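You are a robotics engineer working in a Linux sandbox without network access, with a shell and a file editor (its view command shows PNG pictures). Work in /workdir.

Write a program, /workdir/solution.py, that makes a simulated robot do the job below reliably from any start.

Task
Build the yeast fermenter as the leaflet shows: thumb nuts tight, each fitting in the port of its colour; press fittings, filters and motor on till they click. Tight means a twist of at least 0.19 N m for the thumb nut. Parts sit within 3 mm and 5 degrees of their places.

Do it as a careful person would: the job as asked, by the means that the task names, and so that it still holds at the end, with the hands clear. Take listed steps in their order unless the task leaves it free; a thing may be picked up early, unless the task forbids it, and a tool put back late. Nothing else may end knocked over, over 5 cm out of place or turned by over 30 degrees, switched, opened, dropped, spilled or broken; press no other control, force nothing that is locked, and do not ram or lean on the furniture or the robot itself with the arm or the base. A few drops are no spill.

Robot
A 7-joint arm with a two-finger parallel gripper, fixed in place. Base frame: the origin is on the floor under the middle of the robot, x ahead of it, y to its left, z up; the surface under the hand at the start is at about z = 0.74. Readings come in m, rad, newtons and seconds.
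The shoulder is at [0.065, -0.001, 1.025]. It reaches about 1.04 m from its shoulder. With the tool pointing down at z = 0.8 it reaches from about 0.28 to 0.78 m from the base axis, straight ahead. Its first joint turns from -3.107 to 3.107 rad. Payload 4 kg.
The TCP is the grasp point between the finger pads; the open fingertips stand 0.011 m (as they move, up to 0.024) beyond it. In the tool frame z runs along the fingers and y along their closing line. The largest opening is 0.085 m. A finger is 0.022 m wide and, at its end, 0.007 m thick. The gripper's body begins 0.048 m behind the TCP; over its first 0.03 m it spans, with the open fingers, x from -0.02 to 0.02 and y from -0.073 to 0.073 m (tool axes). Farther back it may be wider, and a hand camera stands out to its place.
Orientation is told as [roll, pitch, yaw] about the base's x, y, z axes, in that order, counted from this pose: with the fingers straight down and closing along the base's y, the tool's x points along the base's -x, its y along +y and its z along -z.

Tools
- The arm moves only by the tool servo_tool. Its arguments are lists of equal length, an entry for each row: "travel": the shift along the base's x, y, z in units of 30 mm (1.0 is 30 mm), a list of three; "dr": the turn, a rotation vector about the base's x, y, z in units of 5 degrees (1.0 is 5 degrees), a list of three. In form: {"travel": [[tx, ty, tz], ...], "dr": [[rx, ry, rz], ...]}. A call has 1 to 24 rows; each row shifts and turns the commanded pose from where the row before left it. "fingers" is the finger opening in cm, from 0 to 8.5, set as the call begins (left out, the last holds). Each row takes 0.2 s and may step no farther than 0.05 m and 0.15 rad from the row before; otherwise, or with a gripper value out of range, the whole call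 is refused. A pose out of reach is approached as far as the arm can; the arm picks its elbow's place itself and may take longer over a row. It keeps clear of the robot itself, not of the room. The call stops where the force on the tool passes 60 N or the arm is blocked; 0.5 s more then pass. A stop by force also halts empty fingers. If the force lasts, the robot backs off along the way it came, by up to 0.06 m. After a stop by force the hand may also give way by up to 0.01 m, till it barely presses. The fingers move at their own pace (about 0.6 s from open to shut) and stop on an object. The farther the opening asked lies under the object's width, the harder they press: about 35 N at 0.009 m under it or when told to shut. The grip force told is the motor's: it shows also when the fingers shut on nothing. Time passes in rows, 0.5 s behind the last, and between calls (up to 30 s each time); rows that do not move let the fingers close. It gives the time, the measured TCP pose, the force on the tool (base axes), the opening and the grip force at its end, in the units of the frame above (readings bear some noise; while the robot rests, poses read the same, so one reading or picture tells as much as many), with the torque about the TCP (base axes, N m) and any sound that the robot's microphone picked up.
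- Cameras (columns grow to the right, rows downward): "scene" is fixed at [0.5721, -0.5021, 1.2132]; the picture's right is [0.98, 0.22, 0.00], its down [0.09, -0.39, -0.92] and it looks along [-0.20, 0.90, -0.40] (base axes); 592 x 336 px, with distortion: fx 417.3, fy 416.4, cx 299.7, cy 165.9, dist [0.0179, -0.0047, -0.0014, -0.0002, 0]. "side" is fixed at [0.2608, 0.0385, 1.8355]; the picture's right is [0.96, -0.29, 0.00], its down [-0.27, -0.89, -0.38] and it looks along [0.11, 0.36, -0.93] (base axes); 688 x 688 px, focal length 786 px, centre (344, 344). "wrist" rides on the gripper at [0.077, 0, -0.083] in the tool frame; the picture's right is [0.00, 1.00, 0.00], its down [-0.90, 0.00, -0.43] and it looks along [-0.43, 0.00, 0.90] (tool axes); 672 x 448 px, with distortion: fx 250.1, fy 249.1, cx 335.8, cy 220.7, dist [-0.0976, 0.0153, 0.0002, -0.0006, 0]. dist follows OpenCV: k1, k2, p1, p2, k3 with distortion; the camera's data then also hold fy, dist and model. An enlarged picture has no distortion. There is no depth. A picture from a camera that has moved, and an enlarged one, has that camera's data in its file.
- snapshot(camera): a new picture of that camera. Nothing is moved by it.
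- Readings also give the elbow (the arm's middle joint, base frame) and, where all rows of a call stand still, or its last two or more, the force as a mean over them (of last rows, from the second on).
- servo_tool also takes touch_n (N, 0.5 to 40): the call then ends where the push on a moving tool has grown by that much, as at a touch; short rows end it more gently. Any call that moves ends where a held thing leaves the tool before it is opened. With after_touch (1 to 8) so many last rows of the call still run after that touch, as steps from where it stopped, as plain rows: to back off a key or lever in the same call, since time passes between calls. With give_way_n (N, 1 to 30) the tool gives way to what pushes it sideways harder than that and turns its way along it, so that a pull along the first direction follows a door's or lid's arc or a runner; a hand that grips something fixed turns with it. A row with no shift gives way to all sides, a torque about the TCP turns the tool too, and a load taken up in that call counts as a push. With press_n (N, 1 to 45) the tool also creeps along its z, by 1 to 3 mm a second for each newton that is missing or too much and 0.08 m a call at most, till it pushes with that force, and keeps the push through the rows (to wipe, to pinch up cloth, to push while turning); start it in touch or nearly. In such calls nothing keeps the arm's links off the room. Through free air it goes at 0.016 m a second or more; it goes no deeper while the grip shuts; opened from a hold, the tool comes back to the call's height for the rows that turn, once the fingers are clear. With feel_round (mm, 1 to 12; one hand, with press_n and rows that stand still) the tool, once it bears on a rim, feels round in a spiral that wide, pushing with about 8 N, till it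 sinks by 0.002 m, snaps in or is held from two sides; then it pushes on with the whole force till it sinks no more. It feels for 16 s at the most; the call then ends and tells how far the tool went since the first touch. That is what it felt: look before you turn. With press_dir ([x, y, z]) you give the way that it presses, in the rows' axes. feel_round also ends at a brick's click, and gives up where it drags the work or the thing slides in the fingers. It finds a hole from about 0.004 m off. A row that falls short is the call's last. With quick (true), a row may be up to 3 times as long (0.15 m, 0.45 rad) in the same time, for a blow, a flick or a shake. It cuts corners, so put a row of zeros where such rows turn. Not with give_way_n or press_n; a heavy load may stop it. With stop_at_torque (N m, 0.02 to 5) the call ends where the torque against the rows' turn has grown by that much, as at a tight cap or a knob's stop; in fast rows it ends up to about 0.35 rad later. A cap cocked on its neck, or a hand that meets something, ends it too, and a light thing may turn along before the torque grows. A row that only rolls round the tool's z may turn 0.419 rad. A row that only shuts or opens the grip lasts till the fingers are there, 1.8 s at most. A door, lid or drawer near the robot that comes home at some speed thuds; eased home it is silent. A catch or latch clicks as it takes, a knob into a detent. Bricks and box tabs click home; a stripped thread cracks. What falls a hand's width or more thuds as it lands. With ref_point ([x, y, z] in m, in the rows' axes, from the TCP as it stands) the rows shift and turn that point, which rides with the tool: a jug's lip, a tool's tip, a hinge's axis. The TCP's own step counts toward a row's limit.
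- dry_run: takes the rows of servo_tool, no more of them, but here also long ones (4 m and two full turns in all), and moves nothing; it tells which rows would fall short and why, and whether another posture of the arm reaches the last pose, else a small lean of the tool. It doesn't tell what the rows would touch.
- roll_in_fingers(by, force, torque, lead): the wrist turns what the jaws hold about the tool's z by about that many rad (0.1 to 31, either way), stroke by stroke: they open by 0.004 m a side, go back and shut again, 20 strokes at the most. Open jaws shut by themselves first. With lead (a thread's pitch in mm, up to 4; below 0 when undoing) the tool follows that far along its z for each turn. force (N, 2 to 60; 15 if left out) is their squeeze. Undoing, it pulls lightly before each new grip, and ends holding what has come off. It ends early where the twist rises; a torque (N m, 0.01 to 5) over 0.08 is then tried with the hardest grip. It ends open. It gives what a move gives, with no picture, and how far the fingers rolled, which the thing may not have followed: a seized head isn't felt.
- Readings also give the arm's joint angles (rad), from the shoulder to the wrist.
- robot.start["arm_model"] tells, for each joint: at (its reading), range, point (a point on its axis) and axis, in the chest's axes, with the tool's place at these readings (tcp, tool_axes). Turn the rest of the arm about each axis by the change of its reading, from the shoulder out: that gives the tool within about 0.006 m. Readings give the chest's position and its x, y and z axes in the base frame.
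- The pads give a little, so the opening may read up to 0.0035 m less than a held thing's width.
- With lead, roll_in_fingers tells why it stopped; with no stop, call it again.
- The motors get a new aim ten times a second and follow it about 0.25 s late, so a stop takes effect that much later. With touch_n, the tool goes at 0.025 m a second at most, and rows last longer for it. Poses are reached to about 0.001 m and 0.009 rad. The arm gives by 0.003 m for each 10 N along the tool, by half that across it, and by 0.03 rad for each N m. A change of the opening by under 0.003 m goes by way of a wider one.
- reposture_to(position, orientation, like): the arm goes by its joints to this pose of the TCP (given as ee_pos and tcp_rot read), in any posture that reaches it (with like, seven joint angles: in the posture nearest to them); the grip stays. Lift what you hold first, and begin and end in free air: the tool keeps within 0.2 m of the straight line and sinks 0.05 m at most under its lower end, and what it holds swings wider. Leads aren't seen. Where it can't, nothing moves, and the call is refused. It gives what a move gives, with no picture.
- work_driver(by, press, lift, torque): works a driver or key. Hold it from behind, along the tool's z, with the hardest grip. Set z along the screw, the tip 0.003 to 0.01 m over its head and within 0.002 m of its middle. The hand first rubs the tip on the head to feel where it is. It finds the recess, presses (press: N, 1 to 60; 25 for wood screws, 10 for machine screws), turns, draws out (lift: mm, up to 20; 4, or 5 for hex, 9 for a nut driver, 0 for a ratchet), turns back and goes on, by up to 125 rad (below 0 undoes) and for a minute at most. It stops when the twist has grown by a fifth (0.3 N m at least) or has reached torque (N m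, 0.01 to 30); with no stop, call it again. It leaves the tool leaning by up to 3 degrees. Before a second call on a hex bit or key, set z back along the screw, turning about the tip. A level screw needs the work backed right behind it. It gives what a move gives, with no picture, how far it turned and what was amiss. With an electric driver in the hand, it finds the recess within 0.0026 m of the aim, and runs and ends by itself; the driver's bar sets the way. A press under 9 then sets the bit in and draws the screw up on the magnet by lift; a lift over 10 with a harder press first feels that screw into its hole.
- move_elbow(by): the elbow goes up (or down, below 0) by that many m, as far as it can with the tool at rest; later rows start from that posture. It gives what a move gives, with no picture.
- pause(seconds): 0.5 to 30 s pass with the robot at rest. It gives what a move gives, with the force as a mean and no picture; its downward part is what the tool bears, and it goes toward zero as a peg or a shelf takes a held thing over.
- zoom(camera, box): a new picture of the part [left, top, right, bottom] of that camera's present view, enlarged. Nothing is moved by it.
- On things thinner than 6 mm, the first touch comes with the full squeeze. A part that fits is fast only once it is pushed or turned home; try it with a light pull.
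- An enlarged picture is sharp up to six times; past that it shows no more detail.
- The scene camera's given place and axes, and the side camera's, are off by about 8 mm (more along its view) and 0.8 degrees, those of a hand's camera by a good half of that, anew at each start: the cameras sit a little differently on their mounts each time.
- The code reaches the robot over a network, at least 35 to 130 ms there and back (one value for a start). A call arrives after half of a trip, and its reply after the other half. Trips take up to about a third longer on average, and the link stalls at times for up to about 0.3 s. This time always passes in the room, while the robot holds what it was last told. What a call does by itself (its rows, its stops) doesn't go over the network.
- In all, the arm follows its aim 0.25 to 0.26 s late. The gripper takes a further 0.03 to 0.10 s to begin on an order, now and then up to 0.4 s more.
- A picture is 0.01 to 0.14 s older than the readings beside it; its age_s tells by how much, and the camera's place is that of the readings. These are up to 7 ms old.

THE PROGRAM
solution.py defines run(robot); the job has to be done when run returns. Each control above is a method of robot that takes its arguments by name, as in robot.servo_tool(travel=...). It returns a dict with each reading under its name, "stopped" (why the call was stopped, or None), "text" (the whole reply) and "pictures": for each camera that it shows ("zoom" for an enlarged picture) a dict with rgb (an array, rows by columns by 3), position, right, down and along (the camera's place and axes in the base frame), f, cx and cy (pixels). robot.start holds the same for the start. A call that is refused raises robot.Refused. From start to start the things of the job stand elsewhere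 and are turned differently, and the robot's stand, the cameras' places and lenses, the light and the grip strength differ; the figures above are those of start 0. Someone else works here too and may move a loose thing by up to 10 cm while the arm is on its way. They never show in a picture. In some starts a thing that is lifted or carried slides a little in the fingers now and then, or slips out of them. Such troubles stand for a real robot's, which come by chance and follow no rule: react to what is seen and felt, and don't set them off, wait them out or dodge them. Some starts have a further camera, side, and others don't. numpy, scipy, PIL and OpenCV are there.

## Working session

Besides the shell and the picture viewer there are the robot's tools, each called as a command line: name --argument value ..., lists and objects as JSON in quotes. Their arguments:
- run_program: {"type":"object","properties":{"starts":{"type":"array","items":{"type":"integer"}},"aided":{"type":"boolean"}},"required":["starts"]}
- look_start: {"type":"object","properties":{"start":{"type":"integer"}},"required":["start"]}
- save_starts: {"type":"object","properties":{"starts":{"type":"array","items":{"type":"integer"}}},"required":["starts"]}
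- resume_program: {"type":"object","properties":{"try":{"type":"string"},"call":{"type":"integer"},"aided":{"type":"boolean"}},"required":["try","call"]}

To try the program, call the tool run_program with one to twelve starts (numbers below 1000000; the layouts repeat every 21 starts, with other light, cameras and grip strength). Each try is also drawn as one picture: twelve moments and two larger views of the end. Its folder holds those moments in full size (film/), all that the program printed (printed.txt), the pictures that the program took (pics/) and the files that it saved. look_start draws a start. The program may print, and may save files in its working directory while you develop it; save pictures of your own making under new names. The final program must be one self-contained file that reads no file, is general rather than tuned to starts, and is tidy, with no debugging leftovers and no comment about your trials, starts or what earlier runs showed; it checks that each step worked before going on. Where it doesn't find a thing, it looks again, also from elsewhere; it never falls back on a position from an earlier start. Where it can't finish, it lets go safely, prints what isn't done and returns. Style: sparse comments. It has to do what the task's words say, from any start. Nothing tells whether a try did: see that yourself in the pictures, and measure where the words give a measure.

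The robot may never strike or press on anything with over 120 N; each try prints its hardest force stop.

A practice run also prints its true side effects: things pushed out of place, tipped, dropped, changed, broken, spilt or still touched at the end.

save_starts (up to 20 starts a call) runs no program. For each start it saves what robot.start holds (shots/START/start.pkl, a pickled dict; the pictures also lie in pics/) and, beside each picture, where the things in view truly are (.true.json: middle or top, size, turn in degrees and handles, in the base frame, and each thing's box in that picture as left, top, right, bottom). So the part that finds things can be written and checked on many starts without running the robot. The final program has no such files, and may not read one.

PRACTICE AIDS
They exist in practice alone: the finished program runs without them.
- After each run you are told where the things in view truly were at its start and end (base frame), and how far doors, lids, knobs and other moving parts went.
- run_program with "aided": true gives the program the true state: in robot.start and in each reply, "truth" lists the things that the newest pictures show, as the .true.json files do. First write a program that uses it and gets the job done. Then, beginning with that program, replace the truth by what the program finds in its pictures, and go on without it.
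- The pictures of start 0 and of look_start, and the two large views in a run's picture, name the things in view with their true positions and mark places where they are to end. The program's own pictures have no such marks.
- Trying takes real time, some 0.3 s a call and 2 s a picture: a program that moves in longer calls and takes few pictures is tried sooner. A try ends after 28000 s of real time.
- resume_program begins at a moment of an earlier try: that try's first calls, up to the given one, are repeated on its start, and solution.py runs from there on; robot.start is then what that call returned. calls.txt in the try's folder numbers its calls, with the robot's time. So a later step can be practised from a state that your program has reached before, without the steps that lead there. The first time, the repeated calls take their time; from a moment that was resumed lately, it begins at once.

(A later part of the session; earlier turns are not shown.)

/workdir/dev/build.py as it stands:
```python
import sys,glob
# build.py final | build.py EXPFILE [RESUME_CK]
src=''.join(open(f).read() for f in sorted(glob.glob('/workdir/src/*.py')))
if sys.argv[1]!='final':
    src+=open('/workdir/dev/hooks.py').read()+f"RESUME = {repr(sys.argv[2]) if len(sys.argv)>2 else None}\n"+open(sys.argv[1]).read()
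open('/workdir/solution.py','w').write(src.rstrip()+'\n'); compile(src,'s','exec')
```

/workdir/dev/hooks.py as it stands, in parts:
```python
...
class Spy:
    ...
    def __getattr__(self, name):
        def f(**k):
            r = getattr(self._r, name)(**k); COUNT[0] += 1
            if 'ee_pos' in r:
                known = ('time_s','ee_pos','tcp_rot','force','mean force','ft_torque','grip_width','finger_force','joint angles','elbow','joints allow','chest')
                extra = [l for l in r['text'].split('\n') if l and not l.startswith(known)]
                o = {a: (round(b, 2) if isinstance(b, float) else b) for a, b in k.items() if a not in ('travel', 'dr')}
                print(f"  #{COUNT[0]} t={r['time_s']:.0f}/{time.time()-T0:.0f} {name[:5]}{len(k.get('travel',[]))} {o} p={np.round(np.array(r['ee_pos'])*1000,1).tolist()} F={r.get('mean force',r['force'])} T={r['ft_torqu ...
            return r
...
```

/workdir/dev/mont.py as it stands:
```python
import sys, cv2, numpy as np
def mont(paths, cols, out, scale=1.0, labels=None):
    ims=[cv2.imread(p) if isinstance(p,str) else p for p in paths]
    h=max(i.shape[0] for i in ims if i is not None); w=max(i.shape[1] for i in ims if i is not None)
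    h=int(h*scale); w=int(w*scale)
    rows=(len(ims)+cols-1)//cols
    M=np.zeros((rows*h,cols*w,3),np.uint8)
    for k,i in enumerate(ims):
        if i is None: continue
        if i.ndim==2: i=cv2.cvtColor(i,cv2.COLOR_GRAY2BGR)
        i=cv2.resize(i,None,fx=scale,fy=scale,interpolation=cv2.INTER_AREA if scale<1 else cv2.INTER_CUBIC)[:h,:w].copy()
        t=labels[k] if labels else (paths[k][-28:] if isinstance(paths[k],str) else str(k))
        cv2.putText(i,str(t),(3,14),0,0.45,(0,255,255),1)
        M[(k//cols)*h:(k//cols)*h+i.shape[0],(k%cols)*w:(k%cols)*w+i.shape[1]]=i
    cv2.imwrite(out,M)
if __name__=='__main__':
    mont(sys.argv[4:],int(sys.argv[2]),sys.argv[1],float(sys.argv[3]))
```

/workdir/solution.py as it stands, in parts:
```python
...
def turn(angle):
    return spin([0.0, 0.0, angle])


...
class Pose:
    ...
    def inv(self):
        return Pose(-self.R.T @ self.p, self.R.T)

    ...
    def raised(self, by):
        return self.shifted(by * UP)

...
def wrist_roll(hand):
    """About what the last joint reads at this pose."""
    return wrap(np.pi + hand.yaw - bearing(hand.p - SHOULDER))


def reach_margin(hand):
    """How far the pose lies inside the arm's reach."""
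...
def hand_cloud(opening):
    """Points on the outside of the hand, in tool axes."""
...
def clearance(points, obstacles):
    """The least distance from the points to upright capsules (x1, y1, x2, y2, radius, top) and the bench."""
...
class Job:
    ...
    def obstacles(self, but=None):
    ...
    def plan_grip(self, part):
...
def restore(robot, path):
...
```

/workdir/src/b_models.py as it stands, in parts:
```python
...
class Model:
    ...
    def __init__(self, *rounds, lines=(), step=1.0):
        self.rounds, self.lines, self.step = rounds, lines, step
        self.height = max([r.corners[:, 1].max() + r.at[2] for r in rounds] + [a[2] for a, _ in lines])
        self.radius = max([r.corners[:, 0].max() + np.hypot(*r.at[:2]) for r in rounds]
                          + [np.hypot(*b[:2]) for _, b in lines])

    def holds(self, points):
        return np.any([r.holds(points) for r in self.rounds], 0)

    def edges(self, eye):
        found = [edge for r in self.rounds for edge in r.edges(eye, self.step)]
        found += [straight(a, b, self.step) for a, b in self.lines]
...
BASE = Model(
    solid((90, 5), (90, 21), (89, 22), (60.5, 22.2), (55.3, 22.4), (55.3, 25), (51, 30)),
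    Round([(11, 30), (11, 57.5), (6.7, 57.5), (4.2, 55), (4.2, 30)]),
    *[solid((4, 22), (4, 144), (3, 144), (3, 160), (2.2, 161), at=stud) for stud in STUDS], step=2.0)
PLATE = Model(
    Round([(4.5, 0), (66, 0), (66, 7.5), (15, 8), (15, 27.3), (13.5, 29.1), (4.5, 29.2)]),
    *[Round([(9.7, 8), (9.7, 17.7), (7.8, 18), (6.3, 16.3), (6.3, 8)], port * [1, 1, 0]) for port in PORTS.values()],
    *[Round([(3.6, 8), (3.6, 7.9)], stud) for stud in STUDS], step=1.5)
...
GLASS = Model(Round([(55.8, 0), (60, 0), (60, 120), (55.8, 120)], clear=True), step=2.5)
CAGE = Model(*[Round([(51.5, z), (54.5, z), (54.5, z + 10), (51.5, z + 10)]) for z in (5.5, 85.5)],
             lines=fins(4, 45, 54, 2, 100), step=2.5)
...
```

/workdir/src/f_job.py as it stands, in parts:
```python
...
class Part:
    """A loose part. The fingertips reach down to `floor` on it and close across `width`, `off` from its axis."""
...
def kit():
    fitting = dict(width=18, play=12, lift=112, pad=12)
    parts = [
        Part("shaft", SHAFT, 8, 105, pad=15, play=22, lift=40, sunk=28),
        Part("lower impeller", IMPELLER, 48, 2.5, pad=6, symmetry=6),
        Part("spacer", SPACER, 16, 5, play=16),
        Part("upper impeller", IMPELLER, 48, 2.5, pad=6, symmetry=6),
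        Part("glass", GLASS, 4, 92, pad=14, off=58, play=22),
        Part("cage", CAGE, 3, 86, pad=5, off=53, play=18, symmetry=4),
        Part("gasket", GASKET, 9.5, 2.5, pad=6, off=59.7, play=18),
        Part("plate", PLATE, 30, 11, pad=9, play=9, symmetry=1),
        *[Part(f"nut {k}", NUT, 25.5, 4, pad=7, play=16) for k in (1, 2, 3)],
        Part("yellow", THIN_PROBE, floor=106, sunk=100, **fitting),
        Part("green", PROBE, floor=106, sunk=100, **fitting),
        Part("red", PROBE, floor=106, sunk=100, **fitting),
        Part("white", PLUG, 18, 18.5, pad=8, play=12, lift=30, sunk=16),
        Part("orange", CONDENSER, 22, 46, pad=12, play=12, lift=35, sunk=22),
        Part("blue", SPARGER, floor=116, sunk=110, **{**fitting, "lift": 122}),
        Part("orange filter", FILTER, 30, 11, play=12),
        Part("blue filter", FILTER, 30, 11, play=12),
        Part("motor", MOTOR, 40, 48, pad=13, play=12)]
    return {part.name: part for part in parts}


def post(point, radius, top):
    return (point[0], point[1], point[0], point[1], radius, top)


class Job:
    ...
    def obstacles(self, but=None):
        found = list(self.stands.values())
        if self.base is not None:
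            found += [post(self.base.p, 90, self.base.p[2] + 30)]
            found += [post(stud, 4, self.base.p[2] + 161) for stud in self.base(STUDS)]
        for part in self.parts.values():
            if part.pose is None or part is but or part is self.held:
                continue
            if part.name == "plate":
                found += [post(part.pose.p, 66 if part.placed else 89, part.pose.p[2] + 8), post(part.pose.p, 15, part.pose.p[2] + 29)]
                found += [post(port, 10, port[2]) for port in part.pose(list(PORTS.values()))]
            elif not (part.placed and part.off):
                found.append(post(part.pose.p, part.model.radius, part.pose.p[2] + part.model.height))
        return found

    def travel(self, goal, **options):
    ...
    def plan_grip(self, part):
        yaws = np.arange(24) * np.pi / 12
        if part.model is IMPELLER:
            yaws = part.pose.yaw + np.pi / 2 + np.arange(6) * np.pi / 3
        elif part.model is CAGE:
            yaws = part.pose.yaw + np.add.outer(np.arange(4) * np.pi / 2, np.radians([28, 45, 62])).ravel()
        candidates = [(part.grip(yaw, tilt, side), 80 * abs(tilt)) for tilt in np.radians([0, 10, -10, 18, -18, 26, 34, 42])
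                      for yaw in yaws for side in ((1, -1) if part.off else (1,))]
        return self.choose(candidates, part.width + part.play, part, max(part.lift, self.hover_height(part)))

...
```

```bash
cd /workdir; ls runs/006_start0 runs/006_start0/*/ | head -120; cut -c1-260 runs/006_start0/printed.txt
```

```text
runs/006_start0:
calls.txt
ck_0.pkl
ck_15.pkl
ck_30.pkl
ck_45.pkl
ck_60.pkl
film
film.png
fit_002_001_SHAFT_87.jpg
fit_008_002_SHAFT_73.jpg
fit_014_003_SHAFT_94.jpg
fit_017_004_IMPELLER_90.jpg
fit_023_005_IMPELLER_82.jpg
fit_029_006_IMPELLER_82.jpg
fit_032_007_SPACER_91.jpg
fit_038_008_SPACER_83.jpg
fit_044_009_SPACER_86.jpg
fit_047_010_IMPELLER_83.jpg
fit_053_011_IMPELLER_81.jpg
fit_059_012_IMPELLER_80.jpg
fit_062_013_GLASS_54.jpg
fits.pkl
pics
printed.txt
solution.py

runs/006_start0/film/:
00_0s.png
01_5s.png
02_17s.png
03_23s.png
04_31s.png
05_36s.png
06_51s.png
07_56s.png
08_61s.png
09_70s.png
10_80s.png
11_84s.png

runs/006_start0/pics/:
000_scene.json
000_scene.png
000_side.json
000_side.png
000_wrist.json
000_wrist.png
002_zoom.json
002_zoom.png
010_zoom.json
010_zoom.png
012_zoom.json
012_zoom.png
017_zoom.json
017_zoom.png
018_zoom.json
018_zoom.png
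021_zoom.json
021_zoom.png
028_zoom.json
028_zoom.png
030_zoom.json
030_zoom.png
035_zoom.json
035_zoom.png
036_zoom.json
036_zoom.png
038_zoom.json
038_zoom.png
046_zoom.json
046_zoom.png
048_zoom.json
048_zoom.png
053_zoom.json
053_zoom.png
054_zoom.json
054_zoom.png
056_zoom.json
056_zoom.png
064_zoom.json
064_zoom.png
066_zoom.json
066_zoom.png
071_zoom.json
071_zoom.png
072_zoom.json
072_zoom.png
074_zoom.json
074_zoom.png
== CHECKPOINT 0 before shaft
  #1 t=5/5 servo21 {'fingers': 3.0} p=[496.9, 311.8, 933.3] F=[-0.3, -0.7, -1.0] T=[-0.02, -0.01, -0.01] w=30.1/0 j3,7=0.6,0.2  
seen shaft 0.8696570992469788 [496.905 310.522 744.044] [-0.095 -0.478  0.044] roll -0.09491685863260368 tilt 2.107342433887993e-08
  #3 t=6/7 servo1 {} p=[496.0, 310.5, 907.8] F=[0.2, 0.0, 0.0] T=[0.0, -0.01, 0.0] w=30.1/0 j3,7=0.6,0.2  
  #4 t=8/9 servo1 {'touch_n': 8} p=[495.2, 310.8, 872.4] F=[-0.4, -0.3, -0.9] T=[0.02, -0.01, -0.01] w=30.1/0 j3,7=0.5,0.2  
  #5 t=9/11 servo1 {'fingers': 0.0} p=[495.2, 310.7, 872.5] F=[0.1, -0.04, -0.09] T=[-0.01, 0.0, -0.01] w=8.0/35 j3,7=0.5,0.2  
  #6 t=10/13 servo2 {} p=[495.8, 310.4, 913.2] F=[0.2, 0.6, -0.6] T=[-0.02, -0.03, 0.0] w=8.0/34 j3,7=0.6,0.2  
  #7 t=14/20 servo15 {} p=[344.7, 430.5, 936.1] F=[-0.6, 0.1, -0.3] T=[0.0, -0.02, 0.02] w=8.0/34 j3,7=0.4,0.3  
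held shaft 0.7313644886016846 [-0.319  0.049  1.388] [-0.003  0.006 -0.   ]
  #9 t=15/23 servo1 {} p=[346.0, 431.1, 930.7] F=[0.0, -0.1, 0.0] T=[0.0, 0.01, 0.02] w=8.0/35 j3,7=0.4,0.3  
  #11 t=17/27 servo1 {'touch_n': 6} p=[345.5, 430.5, 898.8] F=[-0.9, -0.5, 3.9] T=[-0.09, 0.05, -0.01] w=8.0/35 j3,7=0.4,0.3  
   at [-0.661 -0.16  -0.549] lean 0.003974549880146058 force [-0.9 -0.5  3.9]
  #12 t=18/30 servo1 {'fingers': 3.0} p=[345.5, 430.4, 898.8] F=[0.19, 0.28, 0.22] T=[0.0, 0.01, 0.03] w=29.3/0 j3,7=0.4,0.3  
  #13 t=19/31 servo2 {} p=[345.2, 430.9, 966.8] F=[0.4, 0.3, 0.6] T=[0.01, -0.03, 0.01] w=29.3/0 j3,7=0.4,0.3  
after shaft 0.9355370402336121 [-0.095 -0.085  0.099]
== CHECKPOINT 15 before lower impeller
  #16 t=22/37 servo11 {'fingers': 6.2} p=[439.4, 197.1, 812.6] F=[0.6, 0.3, 0.4] T=[0.01, 0.02, -0.01] w=62.5/0 j3,7=0.5,0.8  
seen lower impeller 0.9048811793327332 [440.514 197.558 748.218] [0.514 0.558 0.218] roll 0.39438901133367343 tilt 0.0
  #18 t=24/40 servo1 {} p=[439.9, 198.1, 787.8] F=[1.2, -0.8, 0.2] T=[0.05, 0.02, 0.01] w=63.1/0 j3,7=0.4,0.8  
  #19 t=25/42 servo1 {'touch_n': 8} p=[439.9, 197.7, 771.4] F=[-0.4, 0.1, 0.0] T=[0.0, 0.0, 0.02] w=62.6/0 j3,7=0.4,0.8  
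  #20 t=27/44 servo1 {'fingers': 0.0} p=[439.9, 197.7, 771.5] F=[0.08, -0.06, 0.17] T=[-0.02, 0.0, -0.01] w=48.3/35 j3,7=0.4,0.8  
  #21 t=28/46 servo1 {} p=[439.9, 197.6, 791.4] F=[-0.5, 0.2, -1.0] T=[0.06, 0.02, 0.04] w=48.3/34 j3,7=0.4,0.8  
  #22 t=31/52 servo14 {} p=[345.5, 431.7, 937.6] F=[-0.4, -0.3, -0.8] T=[0.01, 0.02, -0.03] w=48.3/35 j3,7=0.5,0.1  
held lower impeller 0.8210260272026062 [ 0.358  0.071 -0.471] [ 0.005  0.004 -0.002]
  #24 t=32/56 servo1 {} p=[345.9, 430.7, 930.7] F=[0.3, 0.6, -0.9] T=[-0.01, 0.03, -0.03] w=48.3/34 j3,7=0.5,0.0  
  #26 t=35/63 servo2 {'touch_n': 6} p=[346.0, 430.6, 864.4] F=[0.0, 0.4, -1.4] T=[-0.04, 0.02, 0.0] w=48.3/35 j3,7=0.5,0.1  
   at [-0.265 -0.436 38.088] lean 0.0025931510456749978 force [ 0.   0.4 -1.4]
  #27 t=36/64 servo1 {'fingers': 6.2} p=[346.1, 430.7, 864.5] F=[0.33, -0.03, -0.15] T=[0.03, -0.01, -0.01] w=62.0/0 j3,7=0.5,0.1  
  #28 t=37/66 servo2 {} p=[346.5, 431.0, 916.2] F=[-0.4, -1.1, -0.5] T=[-0.03, -0.02, -0.03] w=62.0/0 j3,7=0.5,0.0  
after lower impeller 0.8215588331222534 [-0.003 -0.085  0.319]
== CHECKPOINT 30 before spacer
  #31 t=41/72 servo14 {'fingers': 3.2} p=[547.5, 107.3, 830.1] F=[0.2, -0.3, -0.4] T=[0.02, 0.03, 0.02] w=32.2/0 j3,7=0.7,0.0  
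seen spacer 0.913569450378418 [548.363 108.033 747.867] [ 0.363  0.033 -0.133] roll -0.47960027833556884 tilt 0.0
  #33 t=43/75 servo1 {} p=[547.5, 107.3, 804.5] F=[-0.4, -0.2, 0.2] T=[-0.02, 0.0, -0.01] w=32.2/0 j3,7=0.7,0.0  
  #34 t=44/76 servo1 {'touch_n': 8} p=[547.9, 107.5, 776.6] F=[0.6, 0.2, 0.4] T=[-0.03, 0.02, 0.0] w=32.2/0 j3,7=0.7,0.1  
  #35 t=45/78 servo1 {'fingers': 0.0} p=[547.9, 107.6, 776.7] F=[-0.05, 0.01, -0.03] T=[0.0, -0.03, 0.04] w=14.7/35 j3,7=0.7,0.1  
  #36 t=46/79 servo1 {} p=[547.2, 107.8, 797.3] F=[0.9, 0.0, -0.7] T=[0.01, 0.0, 0.02] w=14.7/35 j3,7=0.7,0.1  
  #37 t=50/87 servo18 {} p=[345.4, 431.4, 943.7] F=[0.4, 0.8, 0.9] T=[-0.03, -0.03, 0.04] w=14.7/35 j3,7=0.5,0.3  
held spacer 0.8345308303833008 [-1.631  0.057  1.224] [ 0.     0.019 -0.   ]
  #39 t=51/90 servo1 {} p=[346.4, 433.3, 938.2] F=[-0.1, 0.0, 0.0] T=[0.0, 0.0, 0.06] w=14.7/35 j3,7=0.5,0.3  
  #41 t=55/97 servo2 {'touch_n': 6} p=[346.7, 433.6, 870.0] F=[0.1, 0.1, 0.1] T=[0.01, -0.04, -0.01] w=14.7/35 j3,7=0.4,0.3  
   at [-0.984  0.655 22.482] lean 0.002491112959150739 force [0.1 0.1 0.1]
  #42 t=56/98 servo1 {'fingers': 3.2} p=[346.7, 433.6, 870.2] F=[0.03, -0.02, -0.56] T=[0.0, -0.02, -0.02] w=32.2/0 j3,7=0.4,0.3  
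  #43 t=57/100 servo2 {} p=[346.4, 434.1, 934.2] F=[0.0, 1.1, -0.7] T=[0.02, -0.04, -0.01] w=32.2/0 j3,7=0.4,0.3  
after spacer 0.8642616868019104 [-0.052 -0.206 -0.079]
== CHECKPOINT 45 before upper impeller
  #46 t=61/106 servo15 {'fingers': 6.2} p=[501.8, 145.8, 812.4] F=[-0.7, -0.6, -1.2] T=[0.0, 0.0, -0.02] w=62.1/0 j3,7=0.7,0.0  
seen upper impeller 0.8260118961334229 [502.37  146.112 748.495] [0.37  0.112 0.495] roll -0.4935660949802987 tilt 0.0
  #48 t=62/109 servo1 {} p=[501.9, 146.3, 786.8] F=[0.0, -0.8, -0.6] T=[0.02, 0.01, 0.01] w=62.1/0 j3,7=0.6,0.1  
  #49 t=64/110 servo1 {'touch_n': 8} p=[502.2, 146.0, 772.1] F=[0.3, -0.5, 0.0] T=[0.01, 0.02, -0.01] w=62.1/0 j3,7=0.6,0.1  
  #50 t=65/112 servo1 {'fingers': 0.0} p=[502.0, 146.1, 771.8] F=[0.41, 0.0, -0.13] T=[0.0, -0.01, 0.02] w=48.2/34 j3,7=0.6,0.1  
  #51 t=66/114 servo1 {} p=[502.3, 146.0, 792.0] F=[0.3, 0.5, -1.1] T=[0.02, 0.01, -0.02] w=48.2/35 j3,7=0.6,0.1  
  #52 t=70/122 servo16 {} p=[346.7, 431.2, 938.4] F=[-0.2, 0.1, 0.1] T=[0.0, 0.02, -0.01] w=48.2/34 j3,7=0.5,0.1  
held upper impeller 0.8099979162216187 [-0.184  0.089 -0.114] [-0.002 -0.001  0.005]
  #54 t=71/126 servo1 {} p=[346.8, 430.8, 930.6] F=[1.0, 0.4, -0.7] T=[0.04, 0.03, -0.03] w=48.2/34 j3,7=0.5,0.1  
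  #56 t=74/136 servo2 {'touch_n': 6} p=[346.6, 431.0, 869.6] F=[-0.9, 0.6, 0.2] T=[0.02, 0.04, 0.01] w=48.2/35 j3,7=0.5,0.1 stopped in row 2: the force on the tool changed by as much as was asked; the commanded pose now lies on the row's line, as far along as 
   at [-0.042 -0.078  0.909] lean 0.0024736792315368187 force [-0.9  0.6  0.2]
  #57 t=75/138 servo1 {'fingers': 6.2} p=[346.6, 431.0, 869.5] F=[-0.3, 0.25, 0.58] T=[-0.03, -0.01, -0.01] w=62.2/0 j3,7=0.5,0.1  
  #58 t=76/140 servo2 {} p=[346.4, 430.5, 921.7] F=[-0.1, 1.1, -0.6] T=[0.03, 0.01, 0.01] w=62.2/0 j3,7=0.5,0.1  
after upper impeller 0.8040658831596375 [ 0.282 -0.327  0.644]
== CHECKPOINT 60 before glass
  #61 t=79/146 servo9 {'fingers': 2.6} p=[207.0, 639.3, 913.3] F=[0.8, -0.7, 0.1] T=[0.01, 0.0, 0.0] w=26.0/0 j3,7=0.3,0.1  
seen glass 0.540339469909668 [264.311 623.741 739.581] [ 0.311 -0.259 -0.419] roll -0.034239786442504805 tilt 0.0
  #63 t=80/149 servo1 {} p=[207.1, 638.9, 886.3] F=[-0.9, 0.0, -0.2] T=[0.0, -0.05, -0.01] w=26.0/0 j3,7=0.3,0.1  
  #64 t=82/152 servo1 {'touch_n': 8} p=[208.0, 638.3, 853.8] F=[0.4, 1.2, 0.2] T=[0.04, 0.03, 0.0] w=26.0/0 j3,7=0.3,0.1  
  #65 t=84/154 servo1 {'fingers': 0.0} p=[208.0, 638.4, 854.2] F=[0.03, 0.19, 0.34] T=[0.06, -0.04, 0.04] w=4.7/33 j3,7=0.3,0.1  
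  #66 t=84/156 servo1 {} p=[207.7, 637.4, 871.7] F=[0.9, -0.5, -4.4] T=[0.08, 0.2, 0.0] w=4.7/33 j3,7=0.3,0.1  
Traceback (most recent call last):
  File "solution.py", line 885, in run
    seat = job.bring(B.raised(z), entry, stop)
  File "solution.py", line 757, in bring
    seat = self.plan_place(seat.raised(stop), entry + 10 - stop).raised(-stop)
           ~~~~~~~~~~~~~~~^^^^^^^^^^^^^^^^^^^^^^^^^^^^^^^^^^^^^^
  File "solution.py", line 749, in plan_place
    hand = self.choose([(s @ self.in_hand.inv(), 0) for s in seats], part.width + part.play, lift=lift)
  File "solution.py", line 686, in choose
    raise Trouble("no way to reach there")
<run_path>.Trouble: no way to reach there
```

View /workdir/start0/pics/000_scene.png

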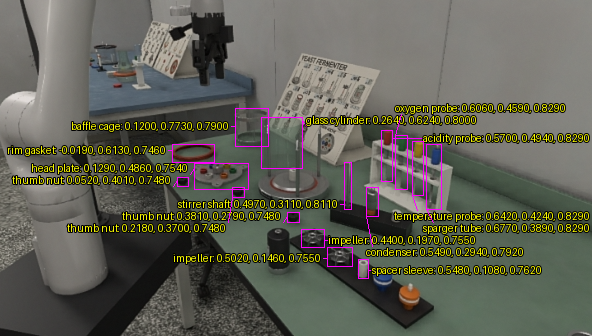

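```bash
cd /workdir; cat > /tmp/d1.py <<'E'
import pickle,sys
exec(open('/workdir/solution.py').read())
class R: pass
r=R()
job=restore(r,'/workdir/runs/006_start0/ck_60.pkl')
p=job.parts['glass']; g=job.plan_grip(p); job.held=p; job.in_hand=g.inv()@p.pose
for k in range(0,24,2):
    h=job.base.raised(22.3)@Pose(R=turn(k*np.pi/12))@job.in_hand.inv()
    print(k,round(wrist_roll(h),2),round(reach_margin(h)),round(reach_margin(h.raised(153))),[round(clearance(h(hand_cloud(26)),[o]),1) for o in job.obstacles()][3:9])
E
python3 /tmp/d1.py; python3 dev/mont.py /tmp/m.png 3 0.7 runs/006_start0/fit_0{08,23,38,29,59,62}*.jpg
```

```text
0 -0.55 157 96 [np.float64(84.7), np.float64(45.6), np.float64(29.1), np.float64(73.2), np.float64(1.5), np.float64(40.3)]
2 -0.05 185 118 [np.float64(84.7), np.float64(61.9), np.float64(-1.3), np.float64(67.4), np.float64(1.5), np.float64(40.3)]
4 0.49 213 127 [np.float64(84.7), np.float64(66.5), np.float64(3.3), np.float64(62.7), np.float64(1.5), np.float64(40.3)]
6 1.06 220 133 [np.float64(84.7), np.float64(72.1), np.float64(36.3), np.float64(55.0), np.float64(1.5), np.float64(40.3)]
8 1.65 222 134 [np.float64(84.7), np.float64(72.1), np.float64(48.1), np.float64(36.3), np.float64(1.5), np.float64(40.3)]
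10 2.23 219 132 [np.float64(84.7), np.float64(66.5), np.float64(62.7), np.float64(3.3), np.float64(1.5), np.float64(40.3)]
12 2.79 206 125 [np.float64(84.7), np.float64(61.9), np.float64(67.4), np.float64(-1.3), np.float64(1.5), np.float64(40.3)]
14 -2.96 178 115 [np.float64(84.7), np.float64(52.5), np.float64(73.2), np.float64(29.1), np.float64(1.5), np.float64(40.3)]
16 -2.46 151 91 [np.float64(84.7), np.float64(32.9), np.float64(71.1), np.float64(44.0), np.float64(1.5), np.float64(40.3)]
18 -1.98 134 75 [np.float64(84.7), np.float64(-1.4), np.float64(65.8), np.float64(61.2), np.float64(1.5), np.float64(40.3)]
20 -1.51 129 70 [np.float64(84.7), np.float64(-1.4), np.float64(61.2), np.float64(65.8), np.float64(1.5), np.float64(40.3)]
22 -1.04 137 78 [np.float64(84.7), np.float64(32.9), np.float64(50.2), np.float64(71.1), np.float64(1.5), np.float64(40.3)]
```

View /tmp/m.png

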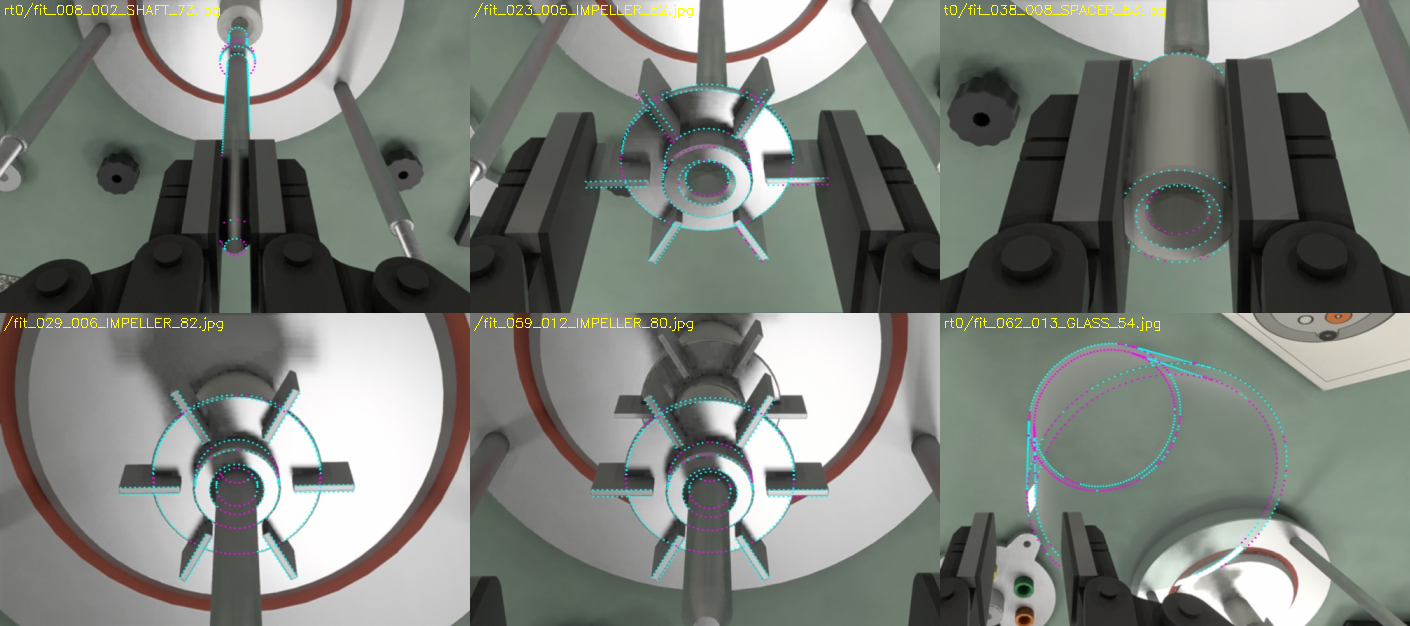

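```bash
cd /workdir; python3 - <<'E'
import re
s=open('src/b_models.py').read()
s=s.replace("""                          + [np.hypot(*b[:2]) for _, b in lines])

""","""                          + [np.hypot(*b[:2]) for _, b in lines])
        self.posts = [(np.zeros(3), self.radius, lines[0][0][2])] if lines else []
        for shape in rounds:
            steps = shape.corners[[not ((shape.corners >= c).all(1) & (shape.corners != c).any(1)).any() for c in shape.corners]]
            self.posts += [(shape.at, r, z) for r, z in steps]

""")
open('src/b_models.py','w').write(s)
s=open('src/f_job.py').read()
a=s.index("        if self.base is not None:\n            found +="); b=s.index("        return found\n")
s=s[:a]+"""        standing = [(part.model, part.pose) for part in self.parts.values()
                    if part.pose and part is not but and part is not self.held and not (part.placed and part.off)]
        for model, pose in standing + [(BASE, self.base)] * bool(self.base):
            found += [post(pose(at), r, pose(at)[2] + z) for at, r, z in model.posts]
"""+s[b:]
s=s.replace('Part("glass", GLASS, 4, 92, pad=14, off=58, play=22)','Part("glass", GLASS, 4, 95, pad=12, off=58, play=16)')
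s=s.replace('Part("plate", PLATE, 30, 11, pad=9, play=9, symmetry=1)','Part("plate", PLATE, 30, 12, pad=9, play=9, symmetry=1)')
s=s.replace("""        elif part.model is CAGE:
            yaws = part.pose.yaw + np.add""","""        elif part.model is PLATE:
            yaws = part.pose.yaw + np.arange(6) * np.pi / 3
        elif part.model is CAGE:
            yaws = part.pose.yaw + np.add""")
open('src/f_job.py','w').write(s)
s=open('dev/hooks.py').read()
s=s.replace("r['stopped'] or '', extra or '')","(r['stopped'] or '')[:60], [e[:300] for e in extra if not e.startswith('stopped in row')] or '')")
open('dev/hooks.py','w').write(s)
E
python3 dev/build.py dev/exp1.py /workdir/runs/006_start0/ck_60.pkl; tail -3 runs/006_start0/calls.txt | cut -c1-200; sed -n 58,62p runs/006_start0/calls.txt | cut -c1-150
```

```text
64 82.3 s servo_tool
65 83.5 s servo_tool
66 84.3 s servo_tool
58 76.3 s servo_tool
59 76.4 s zoom
60 76.7 s zoom
61 79.2 s servo_tool
62 79.3 s zoom
```

resume_program --try "006_start0" --call 60

```text
start 0: the program ran to its end; ended at 155 s after 60 calls; force stops 0; side effects: none; picture: runs/007_start0/film.png
truly, at the start (base frame, m): stirrer shaft middle [0.497, 0.311, 0.811], turned -17.0 degrees; impeller middle [0.44, 0.197, 0.755], turned -40.0 degrees; impeller middle [0.502, 0.146, 0.755], turned -40.0 degrees; spacer sleeve middle [0.548, 0.108, 0.762], turned -40.0 degrees; glass cylinder middle [0.264, 0.624, 0.8], turned 78.0 degrees; baffle cage middle [0.12, 0.773, 0.79], turned -152.0 degrees; rim gasket middle [-0.019, 0.613, 0.746], turned 8.0 degrees; head plate middle [0.129, 0.486, 0.754], turned -45.0 degrees; thumb nut middle [0.381, 0.279, 0.748], turned 121.0 degrees; thumb nut middle [0.218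, 0.37, 0.748], turned -42.0 degrees; thumb nut middle [0.052, 0.401, 0.748], turned -41.0 degrees; acidity probe middle [0.57, 0.494, 0.829], turned -44.0 degrees; oxygen probe middle [0.606, 0.459, 0.829], turned -44.0 degrees; temperature probe middle [0.642, 0.424, 0.829], turned -44.0 degrees; sparger tube middle [0.677, 0.389, 0.829], turned -44.0 degrees; condenser middle [0.549, 0.294, 0.792], turned -17.0 degrees
truly, at the end (base frame, m): stirrer shaft middle [0.347, 0.431, 0.837], turned 13.0 degrees; impeller middle [0.346, 0.431, 0.811], turned -44.0 degrees; impeller middle [0.346, 0.431, 0.853], turned 15.0 degrees; spacer sleeve middle [0.346, 0.431, 0.832], turned 43.0 degrees; glass cylinder middle [0.348, 0.431, 0.822], turned 48.0 degrees; baffle cage middle [0.116, 0.695, 0.79], turned -151.0 degrees; rim gasket middle [0.346, 0.431, 0.879], turned -20.0 degrees; head plate middle [0.355, 0.439, 0.899], turned -45.0 degrees; thumb nut middle [0.381, 0.279, 0.748], turned 121.0 degrees; thumb nut middle [0.218, 0.37, 0.748], turned -42.0 degrees; thumb nut middle [0.052, 0.401, 0.748], turned -41.0 degrees; acidity probe middle [0.57, 0.494, 0.829], turned -44.0 degrees; oxygen probe middle [0.606, 0.459, 0.829], turned -44.0 degrees; temperature probe middle [0.642, 0.424, 0.829], turned -44.0 degrees; sparger tube middle [0.677, 0.389, 0.829], turned -44.0 degrees; condenser middle [0.549, 0.294, 0.792], turned -17.0 degrees
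0.02, -0.01, 0.01] w=8.2/35 j3,7=0.4,0.4  
held gasket 0.3919677734375 [-1.525  0.275 -0.504] [ 0.004 -0.014 -0.018]
  #99 t=132/236 servo1 {} p=[397.7, 399.6, 934.7] F=[0.2, -0.2, -0.3] T=[0.02, 0.04, -0.01] w=8.2/35 j3,7=0.4,0.4  
  #101 t=135/242 servo1 {'touch_n': 6} p=[397.5, 400.8, 900.5] F=[-0.3, -0.7, 0.5] T=[-0.05, 0.02, -0.02] w=8.2/35 j3,7=0.4,0.4 stopped in row 1: the force on the tool changed by as much a 
   at [0.011 0.511 1.318] lean 0.003821261402819316 force [-0.3 -0.7  0.5]
  #102 t=136/244 servo1 {'fingers': 2.75} p=[397.5, 400.9, 900.5] F=[-0.22, -0.38, 0.03] T=[0.0, -0.02, 0.01] w=27.4/0 j3,7=0.4,0.4  
  #103 t=137/244 servo2 {} p=[397.8, 400.7, 951.1] F=[-0.1, -0.3, 0.5] T=[0.01, -0.04, -0.02] w=27.4/0 j3,7=0.4,0.4  
after gasket 0.5752679109573364 [-0.15  -0.559  0.311]
== CHECKPOINT 105 before plate
  #106 t=140/249 servo12 {'fingers': 3.9} p=[119.7, 477.7, 821.8] F=[-0.3, 0.3, 0.3] T=[-0.02, 0.0, 0.01] w=39.3/0 j3,7=0.3,0.1  
seen plate 0.851287841796875 [121.131 478.125 740.166] [0.331 0.125 0.166] roll -0.12655547688614455 tilt 1.4901161193847656e-08
  #108 t=142/253 servo1 {} p=[121.3, 478.4, 796.5] F=[-0.4, 0.0, -0.2] T=[0.01, 0.04, -0.02] w=39.3/0 j3,7=0.2,0.1  
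  #109 t=143/254 servo1 {'touch_n': 8} p=[121.3, 478.1, 775.1] F=[0.2, -0.4, -0.2] T=[0.0, 0.03, 0.05] w=39.3/0 j3,7=0.2,0.1  
  #110 t=144/256 servo1 {'fingers': 0.0} p=[121.2, 478.1, 775.5] F=[-0.22, 0.12, 0.38] T=[0.03, 0.19, -0.04] w=28.7/35 j3,7=0.2,0.1  
  #111 t=145/257 servo1 {} p=[120.9, 477.8, 795.4] F=[-0.4, -0.1, -3.6] T=[0.0, 0.0, 0.02] w=28.7/35 j3,7=0.3,0.1  
  #112 t=149/262 servo14 {} p=[346.7, 429.8, 948.8] F=[-0.4, 0.0, -4.5] T=[-0.01, 0.0, -0.01] w=28.7/35 j3,7=0.3,0.5  
held plate 0.790262758731842 [-0.079  0.078 -0.203] [-0.001 -0.003 -0.004]
  #114 t=150/265 servo1 {} p=[346.3, 430.1, 942.9] F=[1.2, -0.8, -3.6] T=[-0.01, 0.02, -0.01] w=28.7/35 j3,7=0.3,0.5  
  #116 t=152/273 servo1 {'touch_n': 6} p=[346.6, 430.8, 920.2] F=[1.0, 0.6, -1.5] T=[0.03, 0.06, -0.03] w=28.7/34 j3,7=0.3,0.5 stopped in row 1: the force on the tool changed by as much a 
   at [-0.096 -0.484  0.069] lean 0.0023759498607961124 force [ 1.   0.6 -1.5]
  #117 t=153/275 servo1 {'fingers': 3.9} p=[346.9, 429.9, 920.4] F=[0.1, 0.34, -0.2] T=[-0.03, 0.0, 0.02] w=39.5/0 j3,7=0.3,0.5  
  #118 t=154/276 servo2 {} p=[346.8, 429.8, 978.0] F=[-0.3, -0.2, -0.2] T=[-0.02, 0.01, 0.01] w=39.5/0 j3,7=0.3,0.5  
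after plate 0.830827534198761 [ 0.352 -0.444  0.489]
== CHECKPOINT 120 before end
```

```bash
cd /workdir; cut -c1-220 runs/007_start0/printed.txt | head -48; python3 dev/mont.py /tmp/m.png 3 0.7 runs/007_start0/fit_*.jpg
```

```text
== CHECKPOINT 60 before glass
  #61 t=79/139 servo9 {'fingers': 2.0} p=[206.6, 639.5, 913.6] F=[0.3, -0.1, 0.1] T=[-0.02, 0.02, -0.01] w=19.4/0 j3,7=0.3,0.1  
seen glass 0.5065168142318726 [264.322 623.436 739.18 ] [ 0.322 -0.564 -0.82 ] roll -0.034239786442504805 tilt 0.0
  #63 t=80/143 servo1 {} p=[207.2, 638.3, 886.2] F=[-0.4, -0.3, -0.7] T=[0.01, -0.03, 0.02] w=19.4/0 j3,7=0.3,0.1  
  #64 t=82/145 servo1 {'touch_n': 8} p=[207.6, 637.7, 856.7] F=[0.2, -0.1, 0.3] T=[-0.03, 0.02, -0.01] w=19.4/0 j3,7=0.3,0.1  
  #65 t=83/147 servo1 {'fingers': 0.0} p=[207.6, 637.8, 856.8] F=[0.07, 0.3, -0.19] T=[-0.08, 0.01, 0.1] w=5.0/33 j3,7=0.3,0.1  
  #66 t=84/150 servo1 {} p=[207.6, 638.0, 876.2] F=[-0.7, 0.7, -4.2] T=[0.05, 0.2, 0.02] w=5.0/33 j3,7=0.3,0.1  
  #67 t=87/157 servo13 {} p=[305.0, 471.8, 1032.6] F=[-0.1, 0.5, -3.7] T=[0.16, 0.18, 0.03] w=5.2/33 j3,7=0.5,-0.1  
held glass 0.7825547456741333 [-0.612 -1.052 -0.198] [ 0.005 -0.002  0.013]
  #69 t=88/161 servo1 {} p=[304.2, 471.2, 1024.8] F=[-0.4, -0.4, -3.3] T=[0.18, 0.17, 0.0] w=5.2/33 j3,7=0.5,-0.1  
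  #71 t=96/175 servo4 {'touch_n': 6} p=[304.8, 471.5, 878.8] F=[0.4, 0.2, -2.2] T=[0.13, -0.04, 0.02] w=5.2/33 j3,7=0.4,-0.1 stopped in row 4: the force on the tool changed by as much a 
   at [-0.415  0.222 -0.638] lean 0.0013152505271682097 force [ 0.4  0.2 -2.2]
  #72 t=96/178 servo1 {'fingers': 2.0} p=[304.9, 471.6, 879.0] F=[0.22, 0.05, -0.73] T=[0.03, -0.02, 0.02] w=20.0/0 j3,7=0.4,-0.1  
  #73 t=98/179 servo2 {} p=[304.7, 471.5, 943.7] F=[-0.1, 0.5, 0.8] T=[-0.01, 0.03, 0.01] w=20.0/0 j3,7=0.4,-0.1  
after glass 0.6584809422492981 [ 0.033  0.44  -0.329]
== CHECKPOINT 75 before cage
  #76 t=101/186 servo11 {'fingers': 2.1} p=[163.0, 739.6, 895.6] F=[0.2, 0.3, 1.3] T=[-0.01, 0.06, 0.01] w=20.7/0 j3,7=0.4,-0.4  
seen cage 0.09765323251485825 [127.622 773.889 740.237] [7.622 0.889 0.237] roll -0.45642824419697003 tilt 0.1745329251994323
  #78 t=102/190 servo1 {} p=[170.8, 741.3, 871.9] F=[0.0, 0.4, 1.2] T=[0.0, -0.02, 0.0] w=20.7/0 j3,7=0.4,-0.4  
  #79 t=104/192 servo1 {'touch_n': 8} p=[169.6, 741.1, 850.7] F=[0.6, 0.9, -0.2] T=[0.0, -0.03, 0.01] w=20.7/0 j3,7=0.4,-0.4  
  #80 t=105/193 servo1 {'fingers': 0.0} p=[169.7, 741.1, 851.0] F=[-0.11, -0.16, 0.07] T=[0.02, -0.03, 0.01] w=0.1/28 j3,7=0.4,-0.4  
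  #81 t=106/195 servo1 {} p=[169.5, 741.7, 871.2] F=[0.1, -0.4, 1.2] T=[-0.02, -0.03, 0.0] w=0.1/28 j3,7=0.4,-0.4  
  #82 t=110/201 servo19 {} p=[395.0, 412.3, 1002.9] F=[-0.3, -1.0, -0.2] T=[0.0, -0.01, 0.02] w=0.1/29 j3,7=0.3,0.6  
held cage 0.2682129144668579 [ 0.767  1.162 -0.595] [-0.011  0.003 -0.001]
  #84 t=112/204 servo1 {} p=[395.1, 411.0, 994.3] F=[-0.2, 0.7, -0.2] T=[-0.01, 0.0, 0.01] w=0.1/28 j3,7=0.3,0.6  
  #86 t=116/211 servo3 {'touch_n': 6} p=[395.6, 411.7, 907.2] F=[-0.7, -1.1, 1.1] T=[-0.04, 0.0, -0.01] w=0.1/28 j3,7=0.3,0.7  
   at [-0.644 -0.36  27.589] lean 0.004382573048442489 force [-0.7 -1.1  1.1]
  #87 t=117/213 servo1 {'fingers': 2.1} p=[395.6, 412.4, 906.8] F=[-0.06, -0.24, 0.54] T=[-0.01, -0.01, 0.02] w=21.0/0 j3,7=0.3,0.7  
  #88 t=118/214 servo2 {} p=[395.0, 412.3, 961.2] F=[0.2, 0.1, -0.8] T=[0.04, 0.05, -0.03] w=21.0/0 j3,7=0.3,0.6  
after cage 0.3060057759284973 [4.26  1.973 0.34 ]
== CHECKPOINT 90 before gasket
  #91 t=122/221 servo15 {'fingers': 2.75} p=[40.8, 611.8, 805.0] F=[0.2, 0.4, -0.8] T=[0.02, 0.0, 0.01] w=28.0/0 j3,7=0.2,0.1  
seen gasket 0.5677759647369385 [-18.617 612.959 740.865] [ 0.383 -0.041  0.865] roll -0.03147410537497253 tilt 0.0
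  #93 t=123/223 servo1 {} p=[41.7, 611.4, 780.8] F=[0.4, 1.1, 0.5] T=[0.04, 0.0, -0.02] w=28.0/0 j3,7=0.2,0.1  
  #94 t=124/224 servo1 {'touch_n': 8} p=[41.5, 611.1, 766.7] F=[-0.2, 0.5, 0.6] T=[-0.02, 0.01, -0.01] w=28.0/0 j3,7=0.2,0.1  
  #95 t=126/225 servo1 {'fingers': 0.0} p=[41.4, 611.4, 767.2] F=[0.19, 0.08, 0.03] T=[-0.02, -0.03, -0.03] w=8.2/35 j3,7=0.2,0.1  
  #96 t=126/227 servo1 {} p=[41.4, 611.2, 787.5] F=[0.6, -0.1, -0.2] T=[0.02, -0.02, 0.0] w=8.2/36 j3,7=0.2,0.1  
  #97 t=131/234 servo19 {} p=[397.9, 399.5, 941.7] F=[0.2, 0.5, -1.2] T=[-0.02, -0.01, 0.01] w=8.2/35 j3,7=0.4,0.4  
held gasket 0.3919677734375 [-1.525  0.275 -0.504] [ 0.004 -0.014 -0.018]
  #99 t=132/236 servo1 {} p=[397.7, 399.6, 934.7] F=[0.2, -0.2, -0.3] T=[0.02, 0.04, -0.01] w=8.2/35 j3,7=0.4,0.4  
  #101 t=135/242 servo1 {'touch_n': 6} p=[397.5, 400.8, 900.5] F=[-0.3, -0.7, 0.5] T=[-0.05, 0.02, -0.02] w=8.2/35 j3,7=0.4,0.4 stopped in row 1: the force on the tool changed by as much a 
   at [0.011 0.511 1.318] lean 0.003821261402819316 force [-0.3 -0.7  0.5]
  #102 t=136/244 servo1 {'fingers': 2.75} p=[397.5, 400.9, 900.5] F=[-0.22, -0.38, 0.03] T=[0.0, -0.02, 0.01] w=27.4/0 j3,7=0.4,0.4  
  #103 t=137/244 servo2 {} p=[397.8, 400.7, 951.1] F=[-0.1, -0.3, 0.5] T=[0.01, -0.04, -0.02] w=27.4/0 j3,7=0.4,0.4  
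after gasket 0.5752679109573364 [-0.15  -0.559  0.311]
== CHECKPOINT 105 before plate
  #106 t=140/249 servo12 {'fingers': 3.9} p=[119.7, 477.7, 821.8] F=[-0.3, 0.3, 0.3] T=[-0.02, 0.0, 0.01] w=39.3/0 j3,7=0.3,0.1  
seen plate 0.851287841796875 [121.131 478.125 740.166] [0.331 0.125 0.166] roll -0.12655547688614455 tilt 1.4901161193847656e-08
```

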